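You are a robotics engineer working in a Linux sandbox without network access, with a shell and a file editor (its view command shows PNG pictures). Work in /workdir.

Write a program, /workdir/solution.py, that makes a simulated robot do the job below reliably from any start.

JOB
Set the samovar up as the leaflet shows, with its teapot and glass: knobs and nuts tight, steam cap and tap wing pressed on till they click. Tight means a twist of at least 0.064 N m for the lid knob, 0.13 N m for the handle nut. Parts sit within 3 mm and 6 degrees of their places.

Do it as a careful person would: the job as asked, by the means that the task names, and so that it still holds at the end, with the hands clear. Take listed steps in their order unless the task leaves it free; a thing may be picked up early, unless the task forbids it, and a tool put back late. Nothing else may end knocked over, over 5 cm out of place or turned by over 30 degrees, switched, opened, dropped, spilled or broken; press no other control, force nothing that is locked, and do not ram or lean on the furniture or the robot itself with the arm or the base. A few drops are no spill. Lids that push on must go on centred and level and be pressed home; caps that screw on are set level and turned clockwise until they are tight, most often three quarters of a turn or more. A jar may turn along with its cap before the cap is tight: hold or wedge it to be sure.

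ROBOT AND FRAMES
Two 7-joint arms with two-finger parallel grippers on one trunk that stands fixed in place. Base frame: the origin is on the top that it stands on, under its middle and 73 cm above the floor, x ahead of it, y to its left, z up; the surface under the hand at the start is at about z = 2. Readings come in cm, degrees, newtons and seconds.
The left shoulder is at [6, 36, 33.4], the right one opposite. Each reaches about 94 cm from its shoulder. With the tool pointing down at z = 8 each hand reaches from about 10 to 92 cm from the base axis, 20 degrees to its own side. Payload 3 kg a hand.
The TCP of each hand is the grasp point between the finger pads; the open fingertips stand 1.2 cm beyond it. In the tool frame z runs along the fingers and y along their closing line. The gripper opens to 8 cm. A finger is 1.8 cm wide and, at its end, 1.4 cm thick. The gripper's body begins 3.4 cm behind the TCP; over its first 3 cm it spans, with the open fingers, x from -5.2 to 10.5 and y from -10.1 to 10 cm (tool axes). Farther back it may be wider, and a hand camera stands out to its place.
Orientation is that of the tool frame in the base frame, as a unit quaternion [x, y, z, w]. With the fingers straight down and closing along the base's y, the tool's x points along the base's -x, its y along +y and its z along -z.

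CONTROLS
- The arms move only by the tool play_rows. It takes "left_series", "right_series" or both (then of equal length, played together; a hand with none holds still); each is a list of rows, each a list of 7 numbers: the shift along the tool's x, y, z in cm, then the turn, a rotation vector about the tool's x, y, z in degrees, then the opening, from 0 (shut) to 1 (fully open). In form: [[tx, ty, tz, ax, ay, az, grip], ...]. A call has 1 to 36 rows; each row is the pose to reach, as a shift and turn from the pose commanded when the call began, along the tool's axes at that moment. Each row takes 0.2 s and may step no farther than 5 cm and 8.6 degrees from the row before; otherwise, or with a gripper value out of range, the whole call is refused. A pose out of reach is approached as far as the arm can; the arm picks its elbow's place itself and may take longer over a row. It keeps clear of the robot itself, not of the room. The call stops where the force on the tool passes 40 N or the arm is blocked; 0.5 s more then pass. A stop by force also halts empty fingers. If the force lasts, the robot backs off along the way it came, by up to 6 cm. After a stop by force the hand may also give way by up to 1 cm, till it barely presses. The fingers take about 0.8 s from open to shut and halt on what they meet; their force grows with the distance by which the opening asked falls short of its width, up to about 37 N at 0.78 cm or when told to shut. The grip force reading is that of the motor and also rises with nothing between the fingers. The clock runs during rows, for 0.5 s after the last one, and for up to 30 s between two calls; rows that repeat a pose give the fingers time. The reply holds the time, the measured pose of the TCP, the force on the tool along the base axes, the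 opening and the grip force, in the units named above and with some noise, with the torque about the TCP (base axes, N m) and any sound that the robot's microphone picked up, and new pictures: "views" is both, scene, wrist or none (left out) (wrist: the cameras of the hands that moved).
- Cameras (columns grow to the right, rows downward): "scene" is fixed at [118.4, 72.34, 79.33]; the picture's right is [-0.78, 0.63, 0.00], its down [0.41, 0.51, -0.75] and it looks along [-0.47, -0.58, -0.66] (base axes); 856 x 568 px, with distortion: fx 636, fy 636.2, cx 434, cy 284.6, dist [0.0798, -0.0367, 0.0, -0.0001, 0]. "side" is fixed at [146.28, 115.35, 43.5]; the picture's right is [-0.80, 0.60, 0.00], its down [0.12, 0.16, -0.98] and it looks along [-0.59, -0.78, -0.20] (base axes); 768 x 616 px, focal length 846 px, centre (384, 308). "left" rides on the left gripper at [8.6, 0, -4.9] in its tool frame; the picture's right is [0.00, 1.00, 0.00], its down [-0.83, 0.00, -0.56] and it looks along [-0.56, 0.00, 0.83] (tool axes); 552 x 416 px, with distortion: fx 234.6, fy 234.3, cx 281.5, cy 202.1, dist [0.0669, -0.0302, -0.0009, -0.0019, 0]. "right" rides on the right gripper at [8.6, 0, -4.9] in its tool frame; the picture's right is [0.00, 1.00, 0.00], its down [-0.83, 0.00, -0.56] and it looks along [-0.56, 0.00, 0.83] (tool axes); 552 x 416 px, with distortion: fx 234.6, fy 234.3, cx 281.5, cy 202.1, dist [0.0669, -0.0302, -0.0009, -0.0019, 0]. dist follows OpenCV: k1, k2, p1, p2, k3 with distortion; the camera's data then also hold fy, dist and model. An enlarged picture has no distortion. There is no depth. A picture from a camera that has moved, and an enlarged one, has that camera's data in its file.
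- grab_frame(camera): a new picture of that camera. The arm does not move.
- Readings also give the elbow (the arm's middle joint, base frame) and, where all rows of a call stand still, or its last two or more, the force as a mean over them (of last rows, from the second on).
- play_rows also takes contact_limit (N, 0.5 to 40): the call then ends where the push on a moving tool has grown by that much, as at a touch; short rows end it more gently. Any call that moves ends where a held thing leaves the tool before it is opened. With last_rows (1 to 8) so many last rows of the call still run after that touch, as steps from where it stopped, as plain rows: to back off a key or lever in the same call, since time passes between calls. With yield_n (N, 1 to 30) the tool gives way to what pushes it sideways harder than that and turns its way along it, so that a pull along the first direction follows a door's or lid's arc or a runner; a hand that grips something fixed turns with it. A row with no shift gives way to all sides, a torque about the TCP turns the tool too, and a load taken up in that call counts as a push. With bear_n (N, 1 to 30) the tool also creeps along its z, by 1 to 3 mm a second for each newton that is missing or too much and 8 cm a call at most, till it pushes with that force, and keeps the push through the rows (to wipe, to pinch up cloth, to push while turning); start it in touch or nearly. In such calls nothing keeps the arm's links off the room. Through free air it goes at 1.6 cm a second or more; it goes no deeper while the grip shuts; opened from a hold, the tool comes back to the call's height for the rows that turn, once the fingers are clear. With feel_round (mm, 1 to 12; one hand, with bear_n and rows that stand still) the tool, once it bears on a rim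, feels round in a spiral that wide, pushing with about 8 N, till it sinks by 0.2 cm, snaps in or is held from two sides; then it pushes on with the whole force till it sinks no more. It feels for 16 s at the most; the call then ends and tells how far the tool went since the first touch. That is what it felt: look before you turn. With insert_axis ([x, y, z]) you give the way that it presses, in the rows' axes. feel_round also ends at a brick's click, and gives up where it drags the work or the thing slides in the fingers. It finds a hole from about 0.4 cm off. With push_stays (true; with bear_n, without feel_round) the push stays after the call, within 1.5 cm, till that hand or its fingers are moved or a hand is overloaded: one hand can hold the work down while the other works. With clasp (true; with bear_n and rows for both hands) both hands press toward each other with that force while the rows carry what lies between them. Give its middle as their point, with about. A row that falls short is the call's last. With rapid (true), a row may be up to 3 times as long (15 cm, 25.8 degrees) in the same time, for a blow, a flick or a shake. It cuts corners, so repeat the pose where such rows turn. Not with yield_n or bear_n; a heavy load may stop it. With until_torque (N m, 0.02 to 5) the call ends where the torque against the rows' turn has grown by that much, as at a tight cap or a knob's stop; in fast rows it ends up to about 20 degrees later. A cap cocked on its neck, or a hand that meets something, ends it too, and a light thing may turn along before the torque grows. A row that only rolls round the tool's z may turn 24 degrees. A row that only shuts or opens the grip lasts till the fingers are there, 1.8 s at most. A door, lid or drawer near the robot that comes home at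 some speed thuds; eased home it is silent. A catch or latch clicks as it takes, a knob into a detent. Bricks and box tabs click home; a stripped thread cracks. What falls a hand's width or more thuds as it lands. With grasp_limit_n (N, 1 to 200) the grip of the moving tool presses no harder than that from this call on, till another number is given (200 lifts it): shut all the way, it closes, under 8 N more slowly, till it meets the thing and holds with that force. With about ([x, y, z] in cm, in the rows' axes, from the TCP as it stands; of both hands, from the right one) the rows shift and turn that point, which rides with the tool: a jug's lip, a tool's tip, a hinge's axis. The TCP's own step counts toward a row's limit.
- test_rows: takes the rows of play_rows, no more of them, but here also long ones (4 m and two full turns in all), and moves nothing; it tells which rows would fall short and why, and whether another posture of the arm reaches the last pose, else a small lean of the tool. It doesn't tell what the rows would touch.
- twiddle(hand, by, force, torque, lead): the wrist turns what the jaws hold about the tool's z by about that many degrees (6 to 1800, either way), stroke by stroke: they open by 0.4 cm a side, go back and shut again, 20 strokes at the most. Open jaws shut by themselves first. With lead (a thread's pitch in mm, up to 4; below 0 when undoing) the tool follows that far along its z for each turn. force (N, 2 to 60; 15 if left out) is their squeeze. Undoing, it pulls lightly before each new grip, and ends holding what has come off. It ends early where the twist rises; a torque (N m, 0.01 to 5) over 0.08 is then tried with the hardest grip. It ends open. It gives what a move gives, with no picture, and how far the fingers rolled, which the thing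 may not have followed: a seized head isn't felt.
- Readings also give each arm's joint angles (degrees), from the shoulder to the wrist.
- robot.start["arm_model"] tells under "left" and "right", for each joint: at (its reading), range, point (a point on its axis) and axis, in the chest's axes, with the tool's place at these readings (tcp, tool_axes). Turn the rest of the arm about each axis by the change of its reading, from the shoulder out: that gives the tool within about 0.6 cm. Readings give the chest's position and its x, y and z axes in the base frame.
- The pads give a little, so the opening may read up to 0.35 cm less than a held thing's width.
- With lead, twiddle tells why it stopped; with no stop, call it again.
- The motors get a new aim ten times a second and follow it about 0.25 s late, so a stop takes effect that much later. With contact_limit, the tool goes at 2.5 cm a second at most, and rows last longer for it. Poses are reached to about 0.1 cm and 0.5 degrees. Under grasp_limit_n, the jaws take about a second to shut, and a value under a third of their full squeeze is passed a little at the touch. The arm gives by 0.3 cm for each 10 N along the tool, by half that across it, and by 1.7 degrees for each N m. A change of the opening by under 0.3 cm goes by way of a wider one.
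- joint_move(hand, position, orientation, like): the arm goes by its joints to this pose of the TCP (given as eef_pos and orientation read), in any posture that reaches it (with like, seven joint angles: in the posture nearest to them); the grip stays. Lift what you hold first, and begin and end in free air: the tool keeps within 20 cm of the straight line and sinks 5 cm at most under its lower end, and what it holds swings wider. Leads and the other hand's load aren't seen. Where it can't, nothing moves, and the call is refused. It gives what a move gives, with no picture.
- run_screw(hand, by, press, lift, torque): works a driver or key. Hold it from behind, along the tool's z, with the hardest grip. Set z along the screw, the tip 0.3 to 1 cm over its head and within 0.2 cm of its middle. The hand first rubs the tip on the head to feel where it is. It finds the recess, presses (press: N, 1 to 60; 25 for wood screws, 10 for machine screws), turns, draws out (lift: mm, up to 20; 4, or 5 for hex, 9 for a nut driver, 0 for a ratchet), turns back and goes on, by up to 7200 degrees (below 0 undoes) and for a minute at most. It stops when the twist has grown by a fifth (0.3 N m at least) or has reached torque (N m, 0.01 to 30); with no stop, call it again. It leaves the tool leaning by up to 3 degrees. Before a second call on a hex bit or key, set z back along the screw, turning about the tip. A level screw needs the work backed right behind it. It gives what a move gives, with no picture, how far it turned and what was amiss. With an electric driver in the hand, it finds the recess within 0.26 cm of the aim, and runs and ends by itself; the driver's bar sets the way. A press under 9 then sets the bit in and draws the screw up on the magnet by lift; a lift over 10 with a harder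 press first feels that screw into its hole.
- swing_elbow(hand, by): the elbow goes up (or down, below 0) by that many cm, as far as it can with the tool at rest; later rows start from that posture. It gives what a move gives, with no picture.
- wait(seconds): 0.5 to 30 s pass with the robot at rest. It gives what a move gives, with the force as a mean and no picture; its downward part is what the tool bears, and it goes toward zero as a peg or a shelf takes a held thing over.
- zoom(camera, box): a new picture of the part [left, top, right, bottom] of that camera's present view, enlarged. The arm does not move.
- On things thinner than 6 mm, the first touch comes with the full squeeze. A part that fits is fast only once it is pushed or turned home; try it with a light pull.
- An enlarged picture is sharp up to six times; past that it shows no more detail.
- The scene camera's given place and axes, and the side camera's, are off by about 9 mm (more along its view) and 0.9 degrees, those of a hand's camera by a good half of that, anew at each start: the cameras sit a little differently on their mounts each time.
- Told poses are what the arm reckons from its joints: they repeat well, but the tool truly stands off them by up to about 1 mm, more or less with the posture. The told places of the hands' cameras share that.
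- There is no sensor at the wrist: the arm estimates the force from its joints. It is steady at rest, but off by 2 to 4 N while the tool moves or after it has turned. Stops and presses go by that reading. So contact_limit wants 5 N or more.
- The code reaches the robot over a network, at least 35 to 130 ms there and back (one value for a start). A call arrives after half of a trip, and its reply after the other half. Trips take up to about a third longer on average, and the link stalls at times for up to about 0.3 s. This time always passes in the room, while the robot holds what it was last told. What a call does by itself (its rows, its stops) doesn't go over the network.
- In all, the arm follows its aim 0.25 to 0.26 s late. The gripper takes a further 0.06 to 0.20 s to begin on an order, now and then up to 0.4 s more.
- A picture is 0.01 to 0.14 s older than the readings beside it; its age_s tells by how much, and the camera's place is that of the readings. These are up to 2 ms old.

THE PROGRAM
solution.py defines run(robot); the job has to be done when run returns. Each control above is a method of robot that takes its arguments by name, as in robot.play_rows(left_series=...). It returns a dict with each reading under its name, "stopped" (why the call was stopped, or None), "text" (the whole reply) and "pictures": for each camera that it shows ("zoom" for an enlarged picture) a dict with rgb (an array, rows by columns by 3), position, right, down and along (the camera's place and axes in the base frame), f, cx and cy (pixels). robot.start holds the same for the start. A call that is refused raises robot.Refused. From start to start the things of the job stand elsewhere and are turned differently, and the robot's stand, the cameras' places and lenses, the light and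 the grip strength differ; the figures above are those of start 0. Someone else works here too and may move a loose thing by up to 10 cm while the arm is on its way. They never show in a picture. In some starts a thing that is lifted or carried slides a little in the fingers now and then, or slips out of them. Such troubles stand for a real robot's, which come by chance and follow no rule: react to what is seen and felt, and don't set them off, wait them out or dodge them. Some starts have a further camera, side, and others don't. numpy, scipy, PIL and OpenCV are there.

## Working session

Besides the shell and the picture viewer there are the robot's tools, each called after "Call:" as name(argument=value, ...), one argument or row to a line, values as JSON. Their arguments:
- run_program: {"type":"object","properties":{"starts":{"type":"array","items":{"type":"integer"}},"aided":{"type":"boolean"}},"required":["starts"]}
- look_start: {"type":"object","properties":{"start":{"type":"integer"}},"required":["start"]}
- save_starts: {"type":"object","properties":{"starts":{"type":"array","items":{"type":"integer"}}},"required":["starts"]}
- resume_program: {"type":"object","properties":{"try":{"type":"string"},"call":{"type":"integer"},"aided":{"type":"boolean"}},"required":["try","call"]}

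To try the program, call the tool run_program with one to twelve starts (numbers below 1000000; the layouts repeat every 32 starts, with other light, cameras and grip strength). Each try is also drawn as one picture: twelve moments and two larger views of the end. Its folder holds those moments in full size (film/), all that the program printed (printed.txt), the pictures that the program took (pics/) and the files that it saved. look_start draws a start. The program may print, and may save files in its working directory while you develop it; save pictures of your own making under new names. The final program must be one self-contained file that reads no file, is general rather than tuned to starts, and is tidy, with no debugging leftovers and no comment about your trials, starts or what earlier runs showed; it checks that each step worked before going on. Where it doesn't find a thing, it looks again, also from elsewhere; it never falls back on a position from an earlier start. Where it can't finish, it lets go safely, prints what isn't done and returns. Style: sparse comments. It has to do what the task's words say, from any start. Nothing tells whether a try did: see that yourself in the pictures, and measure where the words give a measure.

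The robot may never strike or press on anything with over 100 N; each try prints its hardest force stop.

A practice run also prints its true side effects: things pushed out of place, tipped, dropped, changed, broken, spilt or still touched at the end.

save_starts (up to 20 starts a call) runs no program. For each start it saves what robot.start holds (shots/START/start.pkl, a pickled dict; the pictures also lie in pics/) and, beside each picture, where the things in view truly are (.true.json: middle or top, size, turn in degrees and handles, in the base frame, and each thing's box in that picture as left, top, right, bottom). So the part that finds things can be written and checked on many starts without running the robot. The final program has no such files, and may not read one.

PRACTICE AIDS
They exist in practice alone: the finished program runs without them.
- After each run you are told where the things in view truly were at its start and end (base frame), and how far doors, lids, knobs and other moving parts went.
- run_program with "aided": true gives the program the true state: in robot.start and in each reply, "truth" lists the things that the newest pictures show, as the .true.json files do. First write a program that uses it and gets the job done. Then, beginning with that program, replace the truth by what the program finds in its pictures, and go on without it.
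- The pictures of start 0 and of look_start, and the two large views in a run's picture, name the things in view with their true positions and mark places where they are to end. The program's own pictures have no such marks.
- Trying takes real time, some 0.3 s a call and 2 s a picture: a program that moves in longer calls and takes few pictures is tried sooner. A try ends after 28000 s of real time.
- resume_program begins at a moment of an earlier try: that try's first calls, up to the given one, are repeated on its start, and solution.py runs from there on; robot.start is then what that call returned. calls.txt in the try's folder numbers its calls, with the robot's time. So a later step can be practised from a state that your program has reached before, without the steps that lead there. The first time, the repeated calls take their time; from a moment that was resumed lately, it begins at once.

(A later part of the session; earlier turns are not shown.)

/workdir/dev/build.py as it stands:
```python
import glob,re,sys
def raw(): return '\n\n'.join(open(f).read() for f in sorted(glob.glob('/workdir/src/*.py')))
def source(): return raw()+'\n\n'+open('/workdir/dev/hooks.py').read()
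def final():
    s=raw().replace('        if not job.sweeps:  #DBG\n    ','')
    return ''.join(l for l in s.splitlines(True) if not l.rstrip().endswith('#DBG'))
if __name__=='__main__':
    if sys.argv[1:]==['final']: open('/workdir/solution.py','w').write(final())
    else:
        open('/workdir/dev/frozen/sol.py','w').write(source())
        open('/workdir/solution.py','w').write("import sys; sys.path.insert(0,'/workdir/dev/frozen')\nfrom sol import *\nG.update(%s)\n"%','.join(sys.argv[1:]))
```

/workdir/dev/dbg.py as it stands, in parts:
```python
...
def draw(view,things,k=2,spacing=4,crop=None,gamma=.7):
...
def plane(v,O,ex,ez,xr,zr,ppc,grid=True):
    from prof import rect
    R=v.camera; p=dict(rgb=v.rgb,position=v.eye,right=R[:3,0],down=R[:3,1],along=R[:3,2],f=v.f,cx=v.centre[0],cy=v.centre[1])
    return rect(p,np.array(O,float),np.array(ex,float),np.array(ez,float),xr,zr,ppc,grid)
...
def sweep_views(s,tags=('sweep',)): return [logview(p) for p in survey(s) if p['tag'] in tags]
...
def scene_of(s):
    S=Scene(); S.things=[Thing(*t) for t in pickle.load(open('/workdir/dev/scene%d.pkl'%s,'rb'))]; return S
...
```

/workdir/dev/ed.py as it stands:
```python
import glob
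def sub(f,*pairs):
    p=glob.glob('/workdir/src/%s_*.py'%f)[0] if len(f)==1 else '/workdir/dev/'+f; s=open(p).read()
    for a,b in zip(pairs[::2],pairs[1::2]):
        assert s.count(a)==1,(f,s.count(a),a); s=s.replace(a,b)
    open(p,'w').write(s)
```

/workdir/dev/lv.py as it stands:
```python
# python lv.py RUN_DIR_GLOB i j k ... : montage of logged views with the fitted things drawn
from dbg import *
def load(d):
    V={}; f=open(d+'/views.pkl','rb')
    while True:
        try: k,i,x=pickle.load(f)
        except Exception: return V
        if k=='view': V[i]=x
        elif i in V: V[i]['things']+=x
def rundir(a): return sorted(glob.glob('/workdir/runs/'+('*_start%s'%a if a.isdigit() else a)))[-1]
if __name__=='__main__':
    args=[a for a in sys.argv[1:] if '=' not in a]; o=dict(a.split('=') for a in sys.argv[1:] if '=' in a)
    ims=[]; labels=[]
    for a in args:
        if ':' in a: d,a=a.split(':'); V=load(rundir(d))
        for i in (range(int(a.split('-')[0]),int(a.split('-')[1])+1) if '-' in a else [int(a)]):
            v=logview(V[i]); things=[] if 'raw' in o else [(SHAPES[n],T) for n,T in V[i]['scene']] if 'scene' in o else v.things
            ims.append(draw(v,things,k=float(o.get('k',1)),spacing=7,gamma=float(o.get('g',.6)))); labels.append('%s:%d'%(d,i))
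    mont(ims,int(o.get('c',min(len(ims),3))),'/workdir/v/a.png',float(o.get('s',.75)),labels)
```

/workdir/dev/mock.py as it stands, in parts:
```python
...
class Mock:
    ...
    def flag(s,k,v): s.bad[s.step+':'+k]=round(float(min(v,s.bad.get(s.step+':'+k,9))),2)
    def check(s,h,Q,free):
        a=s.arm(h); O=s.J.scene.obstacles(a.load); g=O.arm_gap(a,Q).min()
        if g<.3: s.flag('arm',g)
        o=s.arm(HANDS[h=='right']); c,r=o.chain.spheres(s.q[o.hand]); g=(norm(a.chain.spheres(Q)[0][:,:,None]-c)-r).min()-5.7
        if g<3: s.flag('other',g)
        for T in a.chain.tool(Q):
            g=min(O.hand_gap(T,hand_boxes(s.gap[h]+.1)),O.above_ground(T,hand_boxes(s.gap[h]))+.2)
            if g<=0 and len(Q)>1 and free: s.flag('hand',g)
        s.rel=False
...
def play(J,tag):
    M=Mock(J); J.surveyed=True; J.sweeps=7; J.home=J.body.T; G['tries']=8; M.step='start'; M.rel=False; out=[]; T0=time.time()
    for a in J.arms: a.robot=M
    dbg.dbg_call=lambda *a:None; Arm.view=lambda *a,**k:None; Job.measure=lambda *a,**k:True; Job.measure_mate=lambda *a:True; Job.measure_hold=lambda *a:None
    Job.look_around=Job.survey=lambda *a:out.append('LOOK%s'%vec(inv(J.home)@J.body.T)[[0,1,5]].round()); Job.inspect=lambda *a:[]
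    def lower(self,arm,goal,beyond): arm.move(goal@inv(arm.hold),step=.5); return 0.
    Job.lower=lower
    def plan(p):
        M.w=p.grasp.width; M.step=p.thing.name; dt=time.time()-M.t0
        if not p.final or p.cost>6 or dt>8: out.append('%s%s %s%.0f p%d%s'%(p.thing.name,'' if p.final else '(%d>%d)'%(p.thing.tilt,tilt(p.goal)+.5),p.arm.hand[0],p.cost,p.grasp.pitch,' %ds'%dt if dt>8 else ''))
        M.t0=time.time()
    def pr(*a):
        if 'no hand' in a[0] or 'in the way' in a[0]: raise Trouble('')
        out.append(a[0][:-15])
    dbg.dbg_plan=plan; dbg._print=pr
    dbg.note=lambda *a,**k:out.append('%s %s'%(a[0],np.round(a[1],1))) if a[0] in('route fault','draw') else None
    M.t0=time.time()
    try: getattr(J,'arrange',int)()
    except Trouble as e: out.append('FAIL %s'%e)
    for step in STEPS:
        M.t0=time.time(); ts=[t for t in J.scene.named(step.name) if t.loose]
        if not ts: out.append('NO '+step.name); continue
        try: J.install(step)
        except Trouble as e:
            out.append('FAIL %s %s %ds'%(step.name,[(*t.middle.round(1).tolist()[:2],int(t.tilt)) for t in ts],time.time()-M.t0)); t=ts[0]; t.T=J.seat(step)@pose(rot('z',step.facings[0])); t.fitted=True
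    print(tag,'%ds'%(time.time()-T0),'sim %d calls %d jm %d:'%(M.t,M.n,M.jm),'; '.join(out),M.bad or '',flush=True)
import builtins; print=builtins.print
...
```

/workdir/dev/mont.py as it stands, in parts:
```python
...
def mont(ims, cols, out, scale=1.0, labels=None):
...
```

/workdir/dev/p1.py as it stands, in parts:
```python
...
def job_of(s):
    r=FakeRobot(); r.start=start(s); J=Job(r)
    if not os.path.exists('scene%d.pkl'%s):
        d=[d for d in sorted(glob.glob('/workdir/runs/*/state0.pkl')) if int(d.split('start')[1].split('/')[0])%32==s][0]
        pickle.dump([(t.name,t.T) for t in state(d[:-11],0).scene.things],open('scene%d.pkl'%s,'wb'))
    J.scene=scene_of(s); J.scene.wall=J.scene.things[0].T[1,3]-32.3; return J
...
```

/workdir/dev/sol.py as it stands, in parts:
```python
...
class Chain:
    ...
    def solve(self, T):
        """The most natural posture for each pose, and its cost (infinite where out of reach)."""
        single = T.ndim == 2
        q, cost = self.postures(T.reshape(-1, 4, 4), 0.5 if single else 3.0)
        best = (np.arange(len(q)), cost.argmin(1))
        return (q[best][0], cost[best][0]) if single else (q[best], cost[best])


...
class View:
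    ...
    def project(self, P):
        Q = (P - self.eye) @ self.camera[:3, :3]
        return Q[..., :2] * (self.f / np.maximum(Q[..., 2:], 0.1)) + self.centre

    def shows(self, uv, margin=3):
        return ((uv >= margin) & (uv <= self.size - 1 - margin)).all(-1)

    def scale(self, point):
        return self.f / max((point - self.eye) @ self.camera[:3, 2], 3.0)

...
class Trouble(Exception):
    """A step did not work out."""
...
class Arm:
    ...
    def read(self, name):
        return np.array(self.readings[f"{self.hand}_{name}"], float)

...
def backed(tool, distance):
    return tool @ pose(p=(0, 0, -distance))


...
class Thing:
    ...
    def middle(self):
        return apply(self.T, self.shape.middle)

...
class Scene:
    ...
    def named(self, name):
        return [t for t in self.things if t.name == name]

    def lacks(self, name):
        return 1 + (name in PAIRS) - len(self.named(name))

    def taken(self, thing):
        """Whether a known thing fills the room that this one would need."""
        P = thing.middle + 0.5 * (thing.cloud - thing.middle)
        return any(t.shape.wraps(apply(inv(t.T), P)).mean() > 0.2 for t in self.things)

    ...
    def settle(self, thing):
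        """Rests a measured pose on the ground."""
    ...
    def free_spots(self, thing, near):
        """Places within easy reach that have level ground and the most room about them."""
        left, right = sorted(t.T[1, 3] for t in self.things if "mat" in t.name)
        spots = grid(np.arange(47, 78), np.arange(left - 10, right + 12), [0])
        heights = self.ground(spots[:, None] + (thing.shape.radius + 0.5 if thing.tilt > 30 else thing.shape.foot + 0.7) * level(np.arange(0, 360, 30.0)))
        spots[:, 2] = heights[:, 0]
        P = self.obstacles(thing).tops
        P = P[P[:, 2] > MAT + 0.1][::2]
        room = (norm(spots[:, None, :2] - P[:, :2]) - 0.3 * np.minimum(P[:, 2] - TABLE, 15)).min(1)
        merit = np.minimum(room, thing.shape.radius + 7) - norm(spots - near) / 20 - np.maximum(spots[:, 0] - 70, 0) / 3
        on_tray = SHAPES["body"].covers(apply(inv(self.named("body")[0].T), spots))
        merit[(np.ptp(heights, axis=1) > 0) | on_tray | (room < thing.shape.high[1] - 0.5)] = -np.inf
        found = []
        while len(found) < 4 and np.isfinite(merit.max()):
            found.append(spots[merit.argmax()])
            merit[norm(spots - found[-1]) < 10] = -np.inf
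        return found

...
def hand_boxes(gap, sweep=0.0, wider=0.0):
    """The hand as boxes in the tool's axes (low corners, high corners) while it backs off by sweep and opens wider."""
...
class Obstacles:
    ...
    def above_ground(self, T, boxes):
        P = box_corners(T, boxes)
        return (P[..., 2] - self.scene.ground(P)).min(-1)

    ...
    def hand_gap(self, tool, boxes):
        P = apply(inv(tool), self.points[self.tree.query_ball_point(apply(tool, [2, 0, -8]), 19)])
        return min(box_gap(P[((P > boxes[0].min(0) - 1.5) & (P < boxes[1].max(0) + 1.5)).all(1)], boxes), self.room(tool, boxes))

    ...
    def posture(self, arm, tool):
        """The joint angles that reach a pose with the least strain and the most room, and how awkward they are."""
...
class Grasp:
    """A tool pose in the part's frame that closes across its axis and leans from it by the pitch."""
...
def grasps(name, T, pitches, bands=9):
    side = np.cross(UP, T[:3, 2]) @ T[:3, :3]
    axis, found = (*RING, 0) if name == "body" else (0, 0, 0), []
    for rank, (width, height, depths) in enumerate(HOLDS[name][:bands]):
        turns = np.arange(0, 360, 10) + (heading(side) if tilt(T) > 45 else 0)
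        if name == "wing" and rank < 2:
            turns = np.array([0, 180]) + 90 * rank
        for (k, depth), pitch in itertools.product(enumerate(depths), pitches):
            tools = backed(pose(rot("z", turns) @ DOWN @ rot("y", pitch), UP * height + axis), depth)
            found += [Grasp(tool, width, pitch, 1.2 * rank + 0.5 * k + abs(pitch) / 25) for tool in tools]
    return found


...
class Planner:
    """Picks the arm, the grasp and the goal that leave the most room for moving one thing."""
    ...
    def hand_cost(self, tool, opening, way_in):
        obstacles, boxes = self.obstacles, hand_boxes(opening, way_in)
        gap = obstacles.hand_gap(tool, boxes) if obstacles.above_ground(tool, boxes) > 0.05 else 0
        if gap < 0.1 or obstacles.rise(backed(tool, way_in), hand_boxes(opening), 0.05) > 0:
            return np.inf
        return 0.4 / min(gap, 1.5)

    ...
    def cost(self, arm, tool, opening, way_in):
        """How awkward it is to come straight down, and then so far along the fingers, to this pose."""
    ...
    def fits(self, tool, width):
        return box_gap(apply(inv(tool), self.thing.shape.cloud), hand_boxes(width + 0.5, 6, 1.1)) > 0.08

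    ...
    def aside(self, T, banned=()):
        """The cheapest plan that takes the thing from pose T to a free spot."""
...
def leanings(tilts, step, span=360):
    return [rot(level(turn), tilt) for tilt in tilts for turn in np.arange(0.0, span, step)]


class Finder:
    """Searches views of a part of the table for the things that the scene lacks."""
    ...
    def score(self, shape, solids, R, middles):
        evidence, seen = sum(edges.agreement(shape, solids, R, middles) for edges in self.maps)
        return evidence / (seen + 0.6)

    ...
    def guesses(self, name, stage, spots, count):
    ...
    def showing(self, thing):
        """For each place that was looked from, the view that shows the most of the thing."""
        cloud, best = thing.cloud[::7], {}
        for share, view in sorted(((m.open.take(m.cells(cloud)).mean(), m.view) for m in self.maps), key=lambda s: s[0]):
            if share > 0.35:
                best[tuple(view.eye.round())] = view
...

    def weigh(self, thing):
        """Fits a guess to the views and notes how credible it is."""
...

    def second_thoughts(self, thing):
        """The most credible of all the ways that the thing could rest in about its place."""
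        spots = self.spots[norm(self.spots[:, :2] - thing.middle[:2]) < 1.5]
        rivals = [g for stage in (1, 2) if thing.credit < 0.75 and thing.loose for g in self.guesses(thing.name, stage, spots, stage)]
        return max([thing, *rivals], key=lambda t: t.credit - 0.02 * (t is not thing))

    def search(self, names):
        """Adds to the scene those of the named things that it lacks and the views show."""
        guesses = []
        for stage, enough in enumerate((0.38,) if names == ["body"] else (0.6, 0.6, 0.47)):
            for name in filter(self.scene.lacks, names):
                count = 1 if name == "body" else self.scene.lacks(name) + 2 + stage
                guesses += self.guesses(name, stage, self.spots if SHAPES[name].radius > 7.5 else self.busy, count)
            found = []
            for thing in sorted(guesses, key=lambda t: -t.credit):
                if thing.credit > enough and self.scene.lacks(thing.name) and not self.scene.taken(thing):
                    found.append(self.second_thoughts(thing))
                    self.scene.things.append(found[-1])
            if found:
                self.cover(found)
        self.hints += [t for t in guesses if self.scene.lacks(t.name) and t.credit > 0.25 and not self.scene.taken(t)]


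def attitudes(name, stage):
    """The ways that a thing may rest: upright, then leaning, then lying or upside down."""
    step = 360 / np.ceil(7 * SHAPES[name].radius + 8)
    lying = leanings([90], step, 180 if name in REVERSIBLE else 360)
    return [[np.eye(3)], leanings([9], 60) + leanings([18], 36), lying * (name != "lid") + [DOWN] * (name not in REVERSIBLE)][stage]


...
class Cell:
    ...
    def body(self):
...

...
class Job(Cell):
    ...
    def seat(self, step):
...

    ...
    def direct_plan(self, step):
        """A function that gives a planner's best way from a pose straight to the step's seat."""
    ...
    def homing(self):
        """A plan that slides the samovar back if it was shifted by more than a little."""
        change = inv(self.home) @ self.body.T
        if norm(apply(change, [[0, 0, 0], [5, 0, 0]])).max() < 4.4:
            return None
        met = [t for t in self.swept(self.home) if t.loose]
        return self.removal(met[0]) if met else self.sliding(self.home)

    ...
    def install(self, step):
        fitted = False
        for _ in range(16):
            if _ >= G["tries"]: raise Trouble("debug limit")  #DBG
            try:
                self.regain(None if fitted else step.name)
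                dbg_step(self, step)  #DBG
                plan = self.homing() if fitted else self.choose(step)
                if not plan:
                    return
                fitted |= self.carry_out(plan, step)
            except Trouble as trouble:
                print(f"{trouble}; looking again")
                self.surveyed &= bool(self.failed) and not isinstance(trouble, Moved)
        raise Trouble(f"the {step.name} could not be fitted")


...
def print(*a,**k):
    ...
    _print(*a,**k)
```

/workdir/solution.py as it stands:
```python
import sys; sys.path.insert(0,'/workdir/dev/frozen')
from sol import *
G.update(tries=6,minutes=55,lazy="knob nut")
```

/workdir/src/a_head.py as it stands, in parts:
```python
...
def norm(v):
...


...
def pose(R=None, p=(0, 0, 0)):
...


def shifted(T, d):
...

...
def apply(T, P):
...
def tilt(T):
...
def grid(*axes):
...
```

```bash
cd /workdir/dev; python - <<'EOF'
from ed import sub
sub('k','''        change = inv(self.home) @ self.body.T
        if norm(apply(change, [[0, 0, 0], [5, 0, 0]])).max() < 4.4:''','''        middles = [[0, 0, 0], [5, 0, 0]]
        if norm(apply(self.body.T, middles) - apply(self.home, middles)).max() < 4.4:''',
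'''        raise Trouble(f"the {step.name} could not be fitted")''','''        if not fitted:
            raise Trouble(f"the {step.name} could not be fitted")''')
s=open('mock.py').read()
s=s.replace("'; '.join(out),M.bad","'; '.join(out)[:600],M.bad").replace("if g<.3: s.flag('arm',g)","if g<.3 and not(s.step=='body' and not free): s.flag('arm@%d'%s.n,g)")
open('mock.py','w').write(s)
EOF
(timeout 570 python mock.py 3 24 15 0 2 > o1 2>&1 &  timeout 570 python mock.py 10 4 18 22 > o2 2>&1; wait); cat o1 o2 | cut -c1-900
python - <<'EOF'
from p1 import *
import builtins; print=builtins.print
ims=[]
for s,n,c in((4,'nut',(84.1,-17.3,3)),(27,'wing',None)):
    J=job_of(s); vs=sweep_views(s)
    if c is None:
        ims+=[plane(v,(0,0,3),(0,1,0),(-1,0,0),(-10,50),(-95,-80),10,False)[...,::-1] for v in vs if v.shows(v.project(np.array([88.,20,3])))][:2]; continue
    t=min(J.scene.things,key=lambda t:norm(t.middle-c)); print(t.T, J.scene.things[0].T)
    for v in sorted([v for v in vs if v.shows(v.project(np.array(c)),30)],key=lambda v:-v.scale(np.array(c)))[:2]: ims.append(draw(v,[(t.shape,t.T)],2,crop=110))
mont(ims,2,'/workdir/v/a.png')
EOF
```

```text
3 46s sim 720 calls 411 jm 47: knob(0>0) r9 p45; route fault 0.1; route fault 0.1; grip(89>174) r7 p-45 
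24 277s sim 881 calls 513 jm 66: grip(90>0) r8 p60; nut(0>0) r5 p-7; glass(87>90) l16 p-90 85s; body(0>0) l15 p30 82s; LOOK[-3.  0.  7.]; spindle l3 p-18 8s; wing(0>0) l5 p-15; holder(12>0) l6 p7 13s; glass(89>90) l23 p-97 13s; glass(89>0) r7 p60 9s 
15 88s sim 766 calls 444 jm 54: nut(88>18) r15 p75; holder(0>0) l13 p52 12s; route fault 0.1; route fault 0.1; holder l4 p-30 12s; glass(83>90) l24 p-105 9s; glass(90>6) l7 p-67 {'glass:hand': 0.0}
0 62s sim 691 calls 385 jm 32: knob(0>0) r6 p-15; holder(0>0) l4 p0 11s 
2 51s sim 740 calls 405 jm 33: knob(92>12) r11 p67; nut(0>0) r3 p-7; nut(0>0) l7 p-22 
10 114s sim 950 calls 545 jm 72: tube(89>180) r5 p-45; knob(0>0) r5 p-15; grip(0>0) r6 p45; nut(0>0) r6 p-7; body(0>0) r5 p0 33s; LOOK[9. 5. 2.]; nut(0>6) l12 p45; strainer(80>90) l14 p-82; body(0>0) r6 p0; LOOK[0. 0. 0.]; strainer(90>0) r6 p60; holder(21>0) l5 p30 
4 98s sim 617 calls 349 jm 29: body(0>0) r5 p0 36s; LOOK[ 3. -0. -7.]; nut(0>0) r9 p45; FAIL nut [(84.1, -17.3, 89)] 19s 
18 82s sim 766 calls 432 jm 44: nut(0>0) l5 p-15; nut(0>0) l9 p-30; body(0>0) l8 p-20 15s; LOOK[-3. -2. -2.]; holder(0>0) l4 p0 13s 
22 168s sim 765 calls 438 jm 54: knob(89>90) r25 p-112; knob(90>6) r9 p60; body(0>0) l9 p-20 95s; LOOK[-3.  0.  6.]; body(0>0) l7 p-20 17s; LOOK[-1.  3. 11.] {'grip:hand': 0.0}
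[[  1.     -0.     -0.007  84.059]
 [ -0.007   0.003  -1.    -16.444]
 [  0.      1.      0.003   2.926]
 [  0.      0.      0.      1.   ]] [[  1.     -0.002   0.     69.426]
 [  0.002   1.      0.    -28.776]
 [  0.      0.      1.      2.   ]
 [  0.      0.      0.      1.   ]]
```

View /workdir/v/a.png

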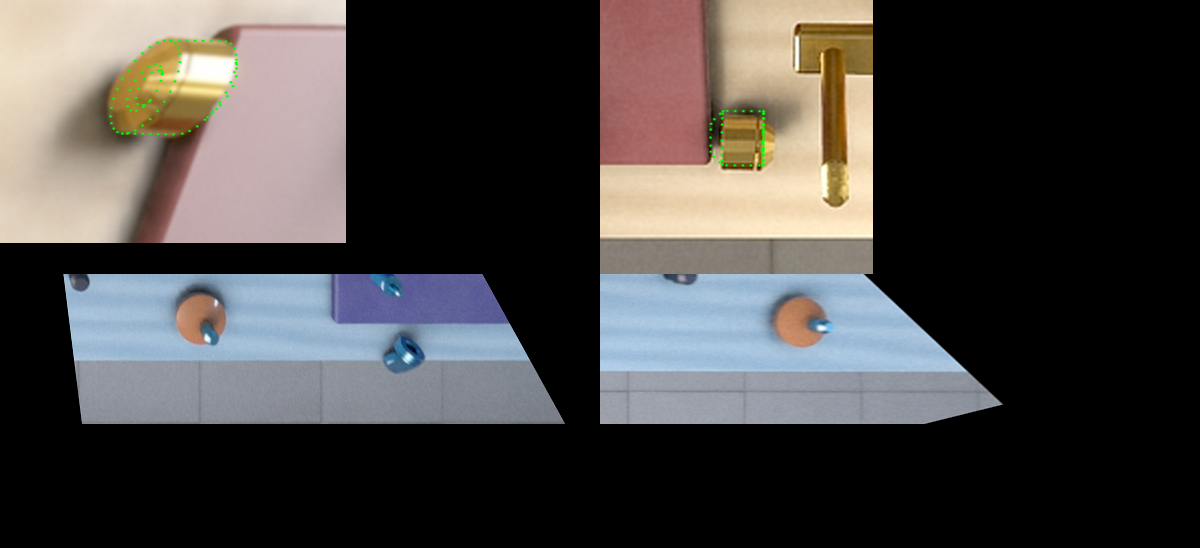

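```bash
cd /workdir/dev; python - <<'EOF'
from ed import sub
sub('i','''    return [[np.eye(3)], leanings([9], 60) + leanings([18], 36), lying * (name != "lid") + [DOWN] * (name not in REVERSIBLE)][stage]''',
'''    return [[np.eye(3)], leanings([9], 60) + leanings([18], 36), lying + [DOWN] * (name not in REVERSIBLE)][stage]''',
'''leanings([90], step, 180''','''leanings({"lid": [], "wing": [100, 125], "potlid": [130]}.get(name, [90]), step, 180''',
'''        return max([thing, *rivals], key=lambda t: t.credit - 0.02 * (t is not thing))''',
'''        thing = max([thing, *rivals], key=lambda t: t.credit - 0.02 * (t is not thing))
        rivals = [self.weigh(Thing(thing.name, thing.T @ thing.shape.flip))] if thing.tilt > 45 else []
        return max([thing, *rivals], key=lambda t: t.credit)''')
sub('h','''        for (k, depth), pitch in itertools.product(enumerate(depths), pitches):
            tools = backed(pose(rot("z", turns) @ DOWN @ rot("y", pitch), UP * height + axis), depth)
            found += [Grasp(tool, width, pitch, 1.2 * rank + 0.5 * k + abs(pitch) / 25) for tool in tools]''',
'''        offsets = (0, -0.4, 0.4) if tilt(T) > 45 and SHAPES[name].height < 2.5 else (0,)
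        for (k, depth), pitch, offset in itertools.product(enumerate(depths), pitches, offsets):
            tools = backed(pose(rot("z", turns) @ DOWN @ rot("y", pitch), UP * (height + offset) + axis), depth)
            found += [Grasp(tool, width, pitch, 1.2 * rank + 0.5 * k + abs(pitch) / 25 + 4 * abs(offset)) for tool in tools]''')
EOF
cat f1.py | head -30; cat > r5.py <<'EOF'
from r1 import *
def upto(J,k):
    for step in STEPS[:k]:
        t=[t for t in J.scene.named(step.name) if t.loose][0]; t.T=J.seat(step)@pose(rot('z',step.facings[0])); t.fitted=True
if __name__=='__main__':
  for s,k in((18,9),(18,10),(22,9),(22,10)):
    J=job_of(s); upto(J,k); step=STEPS[k]; t=J.scene.named(step.name)[0]; P=Planner(J.scene,J.arms,t); t0=time.time()
    a=J.direct_plan(step)(P); t1=time.time(); b=P.aside(t.T)
    print(s,step.name,t.middle.round(1),'seat',a and (round(a.cost,1),a.grasp.pitch),'%.1fs'%(t1-t0),'pick',b and (round(b.cost,1),b.grasp.pitch),'%.1fs'%(time.time()-t1))
EOF
python r5.py; python - <<'EOF'
from p1 import *
import builtins; print=builtins.print
ims=[]
for s,n,c in((4,'nut',(84.1,-17.3,3)),(27,'wing',(88.3,30.5,3))):
    S=scene_of(s); vs=sweep_views(s); S.things=[t for t in S.things if norm(t.middle-c)>2]; c=np.array(c); t0=time.time()
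    F=Finder(S,vs,(41,-60),(94,58)); F.search([n]); t=S.things[-1]; print(t.name,t.credit,t.middle,t.T[:3,2],t.tilt,[(h.credit,h.middle,h.tilt) for h in F.hints],time.time()-t0)
    if t.name!=n: t=max(F.hints,key=lambda h:h.credit)
    for v in sorted([v for v in vs if v.shows(v.project(c),30)],key=lambda v:-v.scale(c))[:4]: ims.append(draw(v,[(t.shape,t.T)],3,crop=40))
mont(ims,4,'/workdir/v/a.png')
EOF
```

```text
# flip margins on logged close views
from lv import *
import re
R=collections.defaultdict(list)
for d in sys.argv[1:]:
    d=rundir(d); V=load(d)
    for l in open(d+'/log.txt'):
        m=re.search(r'measure (\w+) .* v(\d+),(\d+)',l)
        if not m or m[1] in REVERSIBLE: continue
        ids=int(m[2]),int(m[3]); vs=[logview(V[i]) for i in ids]; T=[T for n,T in V[ids[1]]['things'] if n==m[1]][0]; S=SHAPES[m[1]]
        O=[(SHAPES[n],U) for n,U in V[ids[1]]['scene'] if not(n==m[1] and norm(U[:3,3]-T[:3,3])<2)]
        s=[fit(alone(S),U,vs,freedom(.15,[4,4,20/S.radius*bool(S.trim)],U[:3,:3]),.5,O) for U in (T,T@S.flip)]; s=[(q-.25)*sum(len(sight(v,S,U,O)[0]) for v in vs)/100 for U,q in s]
        R[m[1]].append('%d/%d'%(100*s[0],100*s[1]))
for k in R: print(k,*R[k])
18 spindle [85.7 17.7  4.1] seat (np.float64(2.5), 12) 4.8s pick (np.float64(1.6), np.float64(7.5)) 0.6s
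18 wing [83.9  4.3  4. ] seat (np.float64(1.4), -12) 0.1s pick None 0.6s
22 spindle [86.   5.3  4.1] seat (np.float64(2.5), 12) 3.9s pick None 0.7s
22 wing [50.5  5.7  4. ] seat (np.float64(1.6), -12) 0.1s pick (np.float64(2.3), np.float64(0.0)) 0.4s
nut 0.738107556016186 [ 84.093 -16.984   2.886] [ 0.02   1.    -0.016] 90.93981510469452 [] 5.816516160964966
grip 0.0 [61.584 -9.973  3.168] [-0.061 -0.998 -0.007] 90.3907402971337 [(np.float64(0.29502134694604987), array([87.572, 30.934,  4.009]), np.float64(1.4583717709282324)), (np.float64(0.29987364147407797), array([87.587, 31.045,  4.121]), np.float64(15.775758794782693)), (np.float64(0.46903418460043667), array([88.981, 30.66 ,  2.757]), np.float64(97.87795111521068)), (np.float64(0.29874585187605546), array([89.244, 31.767,  2.991]), np.float64(96.69083505061688)), (np.float64(0.30561011291705176), array([88.242, 30.94 ,  2.884]), np.float64(99.60634757460689))] 41.27024960517883
```

View /workdir/v/a.png

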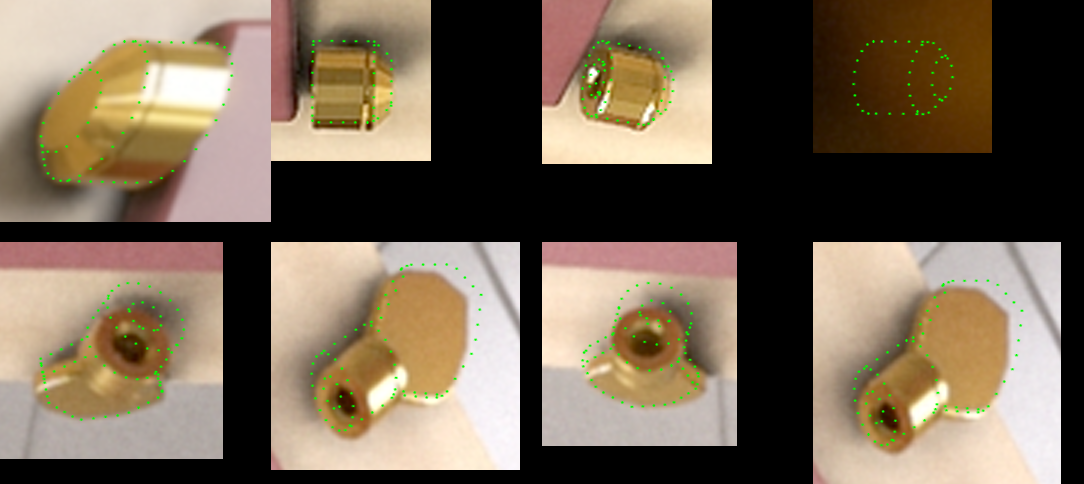

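```bash
cd /workdir/dev; python - <<'EOF'
from r5 import *
ims=[]; s,n,c=27,'wing',np.array((88.3,30.5,3))
S=scene_of(s); vs=sweep_views(s); F=Finder(S,vs,c[:2]-6,c[:2]+6); gs=F.guesses(n,2,F.busy,5)
for t in gs:
    r=[]
    for k in range(5): r.append('%.2f/%d'%(t.credit,t.tilt)); F.weigh(t)
    print(r,t.middle)
t=max(gs,key=lambda t:t.credit)
for v in sorted([v for v in vs if v.shows(v.project(c),30)],key=lambda v:-v.scale(c))[:4]: ims.append(draw(v,[(t.shape,t.T)],2,crop=30))
mont(ims,4,'/workdir/v/a.png'); print(t.T,len(F.showing(t)))
if t.credit>.6: pickle.dump([(u.name,u.T) for u in S.things+[t]],open('scene27.pkl','wb'))
for s,k in((18,10),(22,9)):
    J=job_of(s); upto(J,k); t=J.scene.named(STEPS[k].name)[0]; P=Planner(J.scene,J.arms,t); O=P.obstacles; a=J.arms[1]
    gs=grasps(t.name,t.T,np.arange(-75,76,7.5)); T=t.T@np.array([g.tool for g in gs]); st=a.chain.solve(T)[1]; C=collections.Counter()
    for g,tool,x in zip(gs,T,st):
        if np.isfinite(x):
            b=hand_boxes(g.opening,6)
            C[abs(int(g.pitch)),'ground' if O.above_ground(tool,b)<.05 else 'hand0' if O.hand_gap(tool,hand_boxes(g.opening))<.1 else 'hand6' if O.hand_gap(tool,b)<.1 else 'rise' if np.isinf(P.hand_cost(tool,g.opening,6)) else 'arm' if np.isinf(O.posture(a,tool)[1]) else 'arm6' if np.isinf(P.cost(a,tool,g.opening,6)) else 'ok' if P.fits(g.tool,g.width) else 'nofit']+=1
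    print(s,' '.join('%d%s:%d'%(*k,v) for k,v in sorted(C.items()) if k[1]!='ground'),[(u.name,u.middle[:2].round()) for u in J.scene.things if u.loose and 0<norm(u.middle-t.middle)<16])
EOF
```

```text
['0.47/97', '0.46/97', '0.46/97', '0.47/97', '0.48/97'] [88.996 30.661  2.738]
['-0.04/99', '-0.05/99', '-0.10/100', '-0.09/100', '-0.10/101'] [89.638 30.8    2.738]
['0.10/124', '0.09/123', '0.11/123', '0.09/123', '0.11/123'] [88.43  30.868  3.417]
['-0.10/98', '-0.14/99', '-0.14/100', '-0.14/101', '-0.13/101'] [89.054 29.927  2.581]
['0.26/100', '0.28/100', '0.30/96', '0.29/95', '0.27/95'] [89.271 31.82   2.959]
[[ 0.136 -0.231  0.963 87.073]
 [ 0.05  -0.97  -0.24  31.139]
 [ 0.989  0.08  -0.121  2.979]
 [ 0.     0.     0.     1.   ]] 4
18 15arm:20 15hand0:5 22arm:30 22hand0:18 22nofit:1 30arm:20 30hand0:32 30nofit:4 37arm:3 37hand0:15 37nofit:1 45hand0:15 45nofit:2 52hand0:4 60hand0:2 []
22 22arm:33 22hand0:10 30arm:30 30hand0:26 30hand6:3 37arm:1 37hand0:65 45hand0:33 52hand0:35 60arm:2 60hand0:33 67hand0:2 []
```

View /workdir/v/a.png

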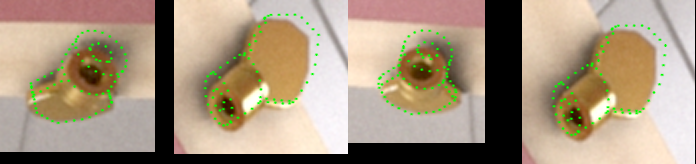

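```bash
cd /workdir/dev; python - <<'EOF'
from ed import sub
sub('i','''    def second_thoughts(self, thing):''','''    def shaken(self, thing):
        """The most credible pose near a doubtful one, for things that lean on others or hang over an edge."""
        middle = pose(p=thing.shape.middle)
        for size in (22, 12, 8):
            if 0.3 < thing.credit < 0.65 and thing.loose:
                poses = [thing.T @ middle @ pose(rot(axis, turn)) @ inv(middle) for axis in "xyz" for turn in (size, -size)]
                thing = max([thing, *(self.weigh(Thing(thing.name, T)) for T in poses)], key=lambda t: t.credit)
        return thing

    def second_thoughts(self, thing):''',
'''            found = []
            for thing in sorted(guesses, key=lambda t: -t.credit):
''','''            found = []
            for thing in sorted(guesses, key=lambda t: -t.credit):
                if stage == 2 and self.scene.lacks(thing.name) and not self.scene.taken(thing):
                    thing = self.shaken(thing)
''','(0.6, 0.6, 0.47)','(0.6, 0.6, 0.5)')
EOF
python - <<'EOF'
from r5 import *
ims=[]; s,n,c=27,'wing',np.array((88.3,30.5,3))
S=scene_of(s); vs=sweep_views(s); F=Finder(S,vs,c[:2]-6,c[:2]+6); t0=time.time(); F.search([n]); t=S.things[-1]
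if t.name!=n: t=F.shaken(max(F.hints,key=lambda h:h.credit))
print(t.name,t.credit,t.tilt,t.middle,time.time()-t0)
for v in sorted([v for v in vs if v.shows(v.project(c),30)],key=lambda v:-v.scale(c))[:4]: ims.append(draw(v,[(t.shape,t.T)],2,crop=30))
mont(ims,4,'/workdir/v/a.png')
if t.credit>.6: pickle.dump([(u.name,u.T) for u in scene_of(s).things+[t]],open('scene27.pkl','wb'))
EOF
cat d6.py | head -40
```

```text
wing 0.5803110769943096 110.75542153208652 [88.906 30.531  2.612] 10.196839332580566
from dbg import *
ys=np.arange(-72,-35,.25); P=grid(np.arange(66,86,.5),ys,[2]).reshape(-1,len(ys),3)
for s in SV:
    V=sweep_views(s)[:20]; Y=middle_value(middle_value([v.colours(P)@YELLOWNESS for v in V])); S=scene_of(s)
    d=np.nan_to_num(Y[2:]-Y[:-2]); k=d[ys[1:-1]<S.things[0].T[1,3]-13].argmax()+1
    print(s,ys[k],Y[k-6:k+7:3].round(2),'mat',S.things[0].T[:2,3].round(1),'seen from',ys[np.isfinite(Y)][0])
st=start(24); v=View(st['pictures']['scene']); print(st['pictures'].keys())
ims=[]
for v in [View(st['pictures']['scene']),View(start(0)['pictures']['side'])]+sweep_views(24,('full',))[:2]:
    im=bgr(v).copy()
    for x,y,z in grid([77,90,100],[-56.5,-50],[22,25]):
        u=v.project(np.array([x,y,z])).astype(int); cv2.circle(im,tuple(map(int,u)),2,(0,255,0) if y<-55 else (0,0,255),-1)
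    ims.append(im[:416,:700])
mont(ims,2,'../v/a.png')
for s in (9,10,11): print([(t['centre'],t['yaw'],t['tilt']) for t in truth(s) if t['name']=='fire tube'])
```

View /workdir/v/a.png

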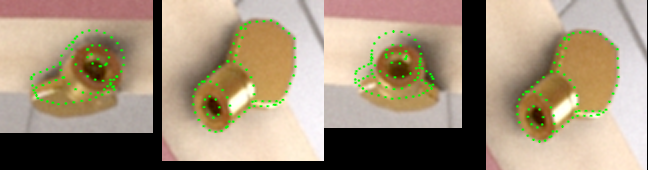

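```bash
cd /workdir/dev; python - <<'EOF'
from ed import sub
sub('i','''                thing = max([thing, *(self''','''                poses += [shifted(thing.T, UP * rise / 24) for rise in (size, -size)]
                thing = max([thing, *(self''','(22, 12, 8)','(22, 15, 9)','0.3 < thing.credit < 0.65','0.3 < thing.credit < 0.7')
EOF
python - <<'EOF'
from r5 import *
for s,n,c in((27,'wing',np.array((88.3,30.5,3))),(4,'nut',np.array((84.1,-17.3,3)))):
  S=scene_of(s); S.things=[t for t in S.things if norm(t.middle-c)>2]; vs=sweep_views(s); F=Finder(S,vs,c[:2]-6,c[:2]+6); t0=time.time(); F.search([n]); t=S.things[-1]; S.settle(t)
  print(t.name,t.credit,t.tilt,t.middle,time.time()-t0)
  if t.credit>.6: pickle.dump([(u.name,u.T) for u in S.things],open('scene%d.pkl'%s,'wb'))
EOF
(timeout 500 python mock.py 27 7 > o1 2>&1 &  timeout 500 python mock.py 4 16 > o2 2>&1; wait); cat o1 o2 | cut -c1-900
```

```text
wing 0.5651751545839436 102.54745415387308 [89.    30.56   2.753] 10.877333879470825
nut 0.7493404076695532 91.07849905816393 [ 84.092 -16.991   2.935] 0.8272919654846191
27 57s sim 708 calls 396 jm 34: knob(0>0) r5 p15; knob(0>0) r5 p-15; grip(90>0) r7 p60; nut(88>18) r15 p75; NO wing 
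7 70s sim 777 calls 440 jm 49: nut(88>90) r24 p-97; nut(90>12) r9 p60; wing(0>0) r9 p37; holder(0>0) l8 p-30 11s 
4 79s sim 756 calls 415 jm 36: nut(91>90) r25 p-105; nut(90>12) r8 p60; body(0>0) r5 p0 31s; LOOK[ 3. -0. -7.]; nut(0>0) r9 p45 
16 64s sim 731 calls 427 jm 58: nut(88>18) r15 p75; holder(18>0) l7 p-30 10s 
```

```bash
cd /workdir/dev; python - <<'EOF'
from r5 import *
s,n,c=27,'wing',np.array((88.9,30.5,2.3))
S=scene_of(s); vs=sweep_views(s); F=Finder(S,vs,c[:2]-6,c[:2]+6); sh=SHAPES[n]; out=[]; t0=time.time()
M=c+grid(np.arange(-1,1.1,.25),np.arange(-1,1.1,.25),np.arange(-1.2,1,.25))
for tl,hd,sp in itertools.product(range(100,146,8),range(-50,31,12),(-30,-15,0,15,30)):
    R=rot('z',hd)@rot('y',tl)@rot('z',sp); sc=F.score(sh,sh.solids,R,M); out.append((sc.max(),tl,hd,sp,M[sc.argmax()],R))
ts=[]
for o in sorted(out,key=lambda o:-o[0])[:4]:
    t=F.weigh(Thing(n,pose(o[5],o[4]-o[5]@sh.middle))); ts.append(t); print(o[:5],t.credit,t.tilt,t.middle)
t=max(ts,key=lambda t:t.credit); print(time.time()-t0,S.things[1].T[:2,3]); pickle.dump([(u.name,u.T) for u in S.things+[t]],open('scene27.pkl','wb'))
mont([draw(v,[(t.shape,t.T)],3,crop=30) for v in F.showing(t)],4,'/workdir/v/a.png')
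EOF
```

```text
(np.float64(0.2501388888888889), 108, -2, -15, array([88.9 , 30.75,  2.85])) 0.5549543421317393 109.1175708260749 [88.871 30.651  2.862]
(np.float64(0.24024221453287198), 108, -2, 0, array([88.9 , 30.75,  3.1 ])) 0.5039245689456879 105.81058735053031 [88.888 30.758  3.091]
(np.float64(0.23856140350877195), 116, -2, 0, array([88.9 , 30.75,  2.6 ])) 0.5709226112443422 112.10416635902338 [88.894 30.617  2.609]
(np.float64(0.22269896193771627), 108, -14, -15, array([88.9 , 30.5 ,  2.85])) 0.5580122889556313 110.43342385538251 [88.882 30.506  2.68 ]
1.8613414764404297 [69.465 34.304]
```

View /workdir/v/a.png

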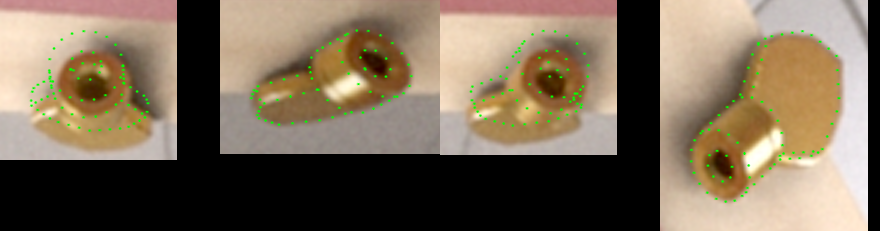

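```bash
cd /workdir/dev; python mock.py 27 | cut -c1-500; python build.py tries=9 minutes=60 'lazy="knob nut"'; cat > sm <<'EOF'
#!/bin/bash
# summary of the latest run of each start
for s in "$@"; do echo "--$s"; /workdir/dev/lg $s | grep -E "PRINT|stage|fault|short|replan|slid|END|feel|thud|SCENE" | grep -v "fault 0.10" | sed -E 's/SCENE peg mat.*LACKS/SURVEY LACKS/; s/ cpu [0-9.]+$//; s/PLAN //' | cut -c1-${W:-150}; done
EOF
chmod +x sm
```

```text
27 63s sim 796 calls 458 jm 51: knob(0>0) r5 p15; knob(0>0) r5 p-15; grip(90>0) r7 p60; nut(88>18) r15 p75; wing(112>100) l37 p-120; wing(99>12) r15 p67; route fault 0.1 {'wing:hand': 0.0}
```

Call:
run_program(
  starts=[27,24,10],
)

```text
start 27: the program ran to its end; ended at 1176 s after 774 calls; force stops 0; side effects: none; picture: runs/028_start27/film.png
truly, at the start (base frame, cm): samovar body middle [61.6, 4.6, 10.4], turned 104.0 degrees; fire tube middle [82.7, -29.5, 10.3], turned -77.0 degrees; samovar lid middle [52.3, -18.6, 4.1], turned 1.0 degrees; handle grip middle [68.9, -25.1, 4.8], turned 96.0 degrees; handle grip middle [61.6, -10.0, 3.0], turned 176.0 degrees; samovar crown middle [47.6, 27.6, 3.9], turned 163.0 degrees; tap spindle middle [78.6, 26.1, 4.9], turned 117.0 degrees; small teapot middle [61.1, 39.3, 6.3], turned 180.0 degrees; tea strainer middle [67.6, 31.3, 5.0], turned -2.0 degrees; small teapot lid middle [84.7, 10.1, 3.6], turned 25.0 degrees; glass holder middle [78.1, 50.7, 3.8], turned 53.0 degrees; waisted tea glass middle [75.3, 36.5, 6.4], turned -95.0 degrees; lid knob middle [71.6, -43.6, 3.2], turned -100.0 degrees; handle nut middle [78.9, -12.2, 2.9], turned 0.0 degrees; lid knob middle [79.9, -2.4, 3.2], turned -46.0 degrees; handle nut middle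 [78.5, -37.9, 2.9], turned 89.0 degrees
truly, at the end (base frame, cm): samovar body middle [61.6, 4.6, 10.4], turned 104.0 degrees; fire tube middle [56.9, 3.4, 15.3], turned -72.0 degrees; samovar lid middle [56.9, 3.2, 19.2], turned 103.0 degrees; handle grip middle [59.3, -6.5, 15.8], turned 78.0 degrees; handle grip middle [54.3, 13.2, 15.8], turned 128.0 degrees; samovar crown middle [56.9, 3.4, 23.3], turned 158.0 degrees; tap spindle middle [66.4, 5.8, 11.8], turned 111.0 degrees; small teapot middle [56.9, 3.4, 28.1], turned 105.0 degrees; tea strainer middle [56.9, 3.5, 29.8], turned 2.0 degrees; small teapot lid middle [56.9, 3.5, 32.9], turned 17.0 degrees; glass holder middle [68.7, 13.4, 4.4], turned 104.0 degrees; waisted tea glass middle [69.0, 12.4, 6.7], turned -101.0 degrees; lid knob middle [57.9, -1.2, 20.4], turned 178.0 degrees; handle nut middle [54.3, 13.2, 19.3], turned 101.0 degrees; lid knob middle [55.8, 7.7, 20.4], turned -86.0 degrees; handle nut middle [59.3, -6.5, 19.3], turned 64.0 degrees
the right arm was held up; looking again
the wing is not where it was; looking again

start 24: the program ran to its end; ended at 1383 s after 864 calls; force stops 0; side effects: none; picture: runs/028_start24/film.png
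truly, at the start (base frame, cm): samovar body middle [74.9, 6.5, 10.4], turned 88.0 degrees; fire tube middle [66.8, -16.6, 10.3], turned 80.0 degrees; samovar lid middle [53.1, -20.7, 4.2], turned 133.0 degrees; handle grip middle [48.4, -7.1, 4.0], turned 114.0 degrees; handle grip middle [65.1, -37.1, 3.0], turned -15.0 degrees; samovar crown middle [48.9, 26.6, 3.9], turned 65.0 degrees; tap spindle middle [54.2, 10.2, 4.1], turned -95.0 degrees; small teapot middle [62.8, 42.7, 6.3], turned 1.0 degrees; tea strainer middle [67.3, 24.3, 5.0], turned 61.0 degrees; small teapot lid middle [73.5, 34.5, 4.4], turned -90.0 degrees; glass holder middle [85.5, 46.5, 4.2], turned 10.0 degrees; waisted tea glass middle [60.9, 18.3, 4.0], turned 173.0 degrees; lid knob middle [55.6, 4.8, 3.2], turned -128.0 degrees; handle nut middle [67.0, -30.5, 3.7], turned -105.0 degrees; lid knob middle [73.8, -39.7, 3.2], turned -40.0 degrees; handle nut middle [74.4, -9.3, 2.9], turned -117.0 degrees
truly, at the end (base frame, cm): samovar body middle [71.6, 6.3, 10.4], turned 92.0 degrees; fire tube middle [66.7, 6.1, 15.3], turned 82.0 degrees; samovar lid middle [66.7, 6.1, 19.2], turned 90.0 degrees; handle grip middle [66.3, 16.2, 15.8], turned 6.0 degrees; handle grip middle [67.1, -4.1, 15.8], turned 166.0 degrees; samovar crown middle [66.7, 6.2, 23.3], turned 67.0 degrees; tap spindle middle [76.7, 6.5, 11.8], turned 177.0 degrees; small teapot middle [66.7, 6.0, 28.1], turned 92.0 degrees; tea strainer middle [66.7, 6.1, 29.8], turned 63.0 degrees; small teapot lid middle [66.7, 6.1, 32.9], turned -88.0 degrees; glass holder middle [80.4, 13.5, 4.4], turned 91.0 degrees; waisted tea glass middle [80.5, 12.4, 6.7], turned -70.0 degrees; lid knob middle [66.7, 1.5, 20.4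], turned 127.0 degrees; handle nut middle [67.0, -4.1, 19.3], turned 93.0 degrees; lid knob middle [66.7, 10.7, 20.4], turned 55.0 degrees; handle nut middle [66.2, 16.3, 19.3], turned -155.0 degrees
the grip is not where it was; looking again
the grip slipped out of the fingers; looking again
the nut slipped out of the fingers; looking again
the wing slipped out of the fingers; looking again

start 10: the program ran to its end; ended at 1316 s after 900 calls; force stops 0; side effects: none; picture: runs/028_start10/film.png
truly, at the start (base frame, cm): samovar body middle [67.5, 6.0, 10.4], turned -91.0 degrees; fire tube middle [66.5, -43.4, 3.9], turned 178.0 degrees; samovar lid middle [53.3, -19.9, 4.2], turned 64.0 degrees; handle grip middle [86.9, -6.3, 4.0], turned -166.0 degrees; handle grip middle [79.9, -13.4, 4.8], turned 15.0 degrees; samovar crown middle [48.9, 35.4, 3.9], turned -4.0 degrees; tap spindle middle [48.7, 15.4, 4.1], turned 122.0 degrees; small teapot middle [61.1, 39.3, 6.3], turned -180.0 degrees; tea strainer middle [66.6, 18.7, 4.2], turned 160.0 degrees; small teapot lid middle [75.3, 38.6, 4.4], turned 27.0 degrees; glass holder middle [85.7, 44.5, 4.6], turned 136.0 degrees; waisted tea glass middle [66.1, 31.1, 6.4], turned -171.0 degrees; lid knob middle [54.3, -7.9, 3.2], turned -10.0 degrees; handle nut middle [84.0, -33.2, 3.7], turned -37.0 degrees; lid knob middle [87.9, -25.2, 3.2], turned -67.0 degrees; handle nut middle [87.6, 4.4, 2.9], turned 138.0 degrees
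truly, at the end (base frame, cm): samovar body middle [63.0, 3.6, 10.4], turned -95.0 degrees; fire tube middle [68.1, 3.2, 15.3], turned -64.0 degrees; samovar lid middle [68.0, 3.1, 19.2], turned -95.0 degrees; handle grip middle [67.0, -6.9, 15.8], turned -84.0 degrees; handle grip middle [68.9, 13.3, 15.8], turned -123.0 degrees; samovar crown middle [48.9, 35.4, 3.9], turned -4.0 degrees; tap spindle middle [48.7, 15.4, 4.1], turned 122.0 degrees; small teapot middle [61.1, 39.3, 6.3], turned -180.0 degrees; tea strainer middle [66.6, 18.7, 4.2], turned 160.0 degrees; small teapot lid middle [75.3, 38.6, 4.4], turned 27.0 degrees; glass holder middle [85.7, 44.5, 4.6], turned 136.0 degrees; waisted tea glass middle [66.1, 31.1, 6.4], turned -171.0 degrees; lid knob middle [68.4, 7.7, 20.4], turned -60.0 degrees; handle nut middle [68.9, 13.3, 19.3], turned -66.0 degrees; lid knob middle [67.6, -1.5, 20.4], turned -16.0 degrees; handle nut middle [87.6, 4.4, 2.9], turned 138.0 degrees
the samovar's body or a mat was not found; looking again
Stopped: debug limit. Not done: nut, spindle, wing, crown, teapot, strainer, potlid, holder, glass.
```

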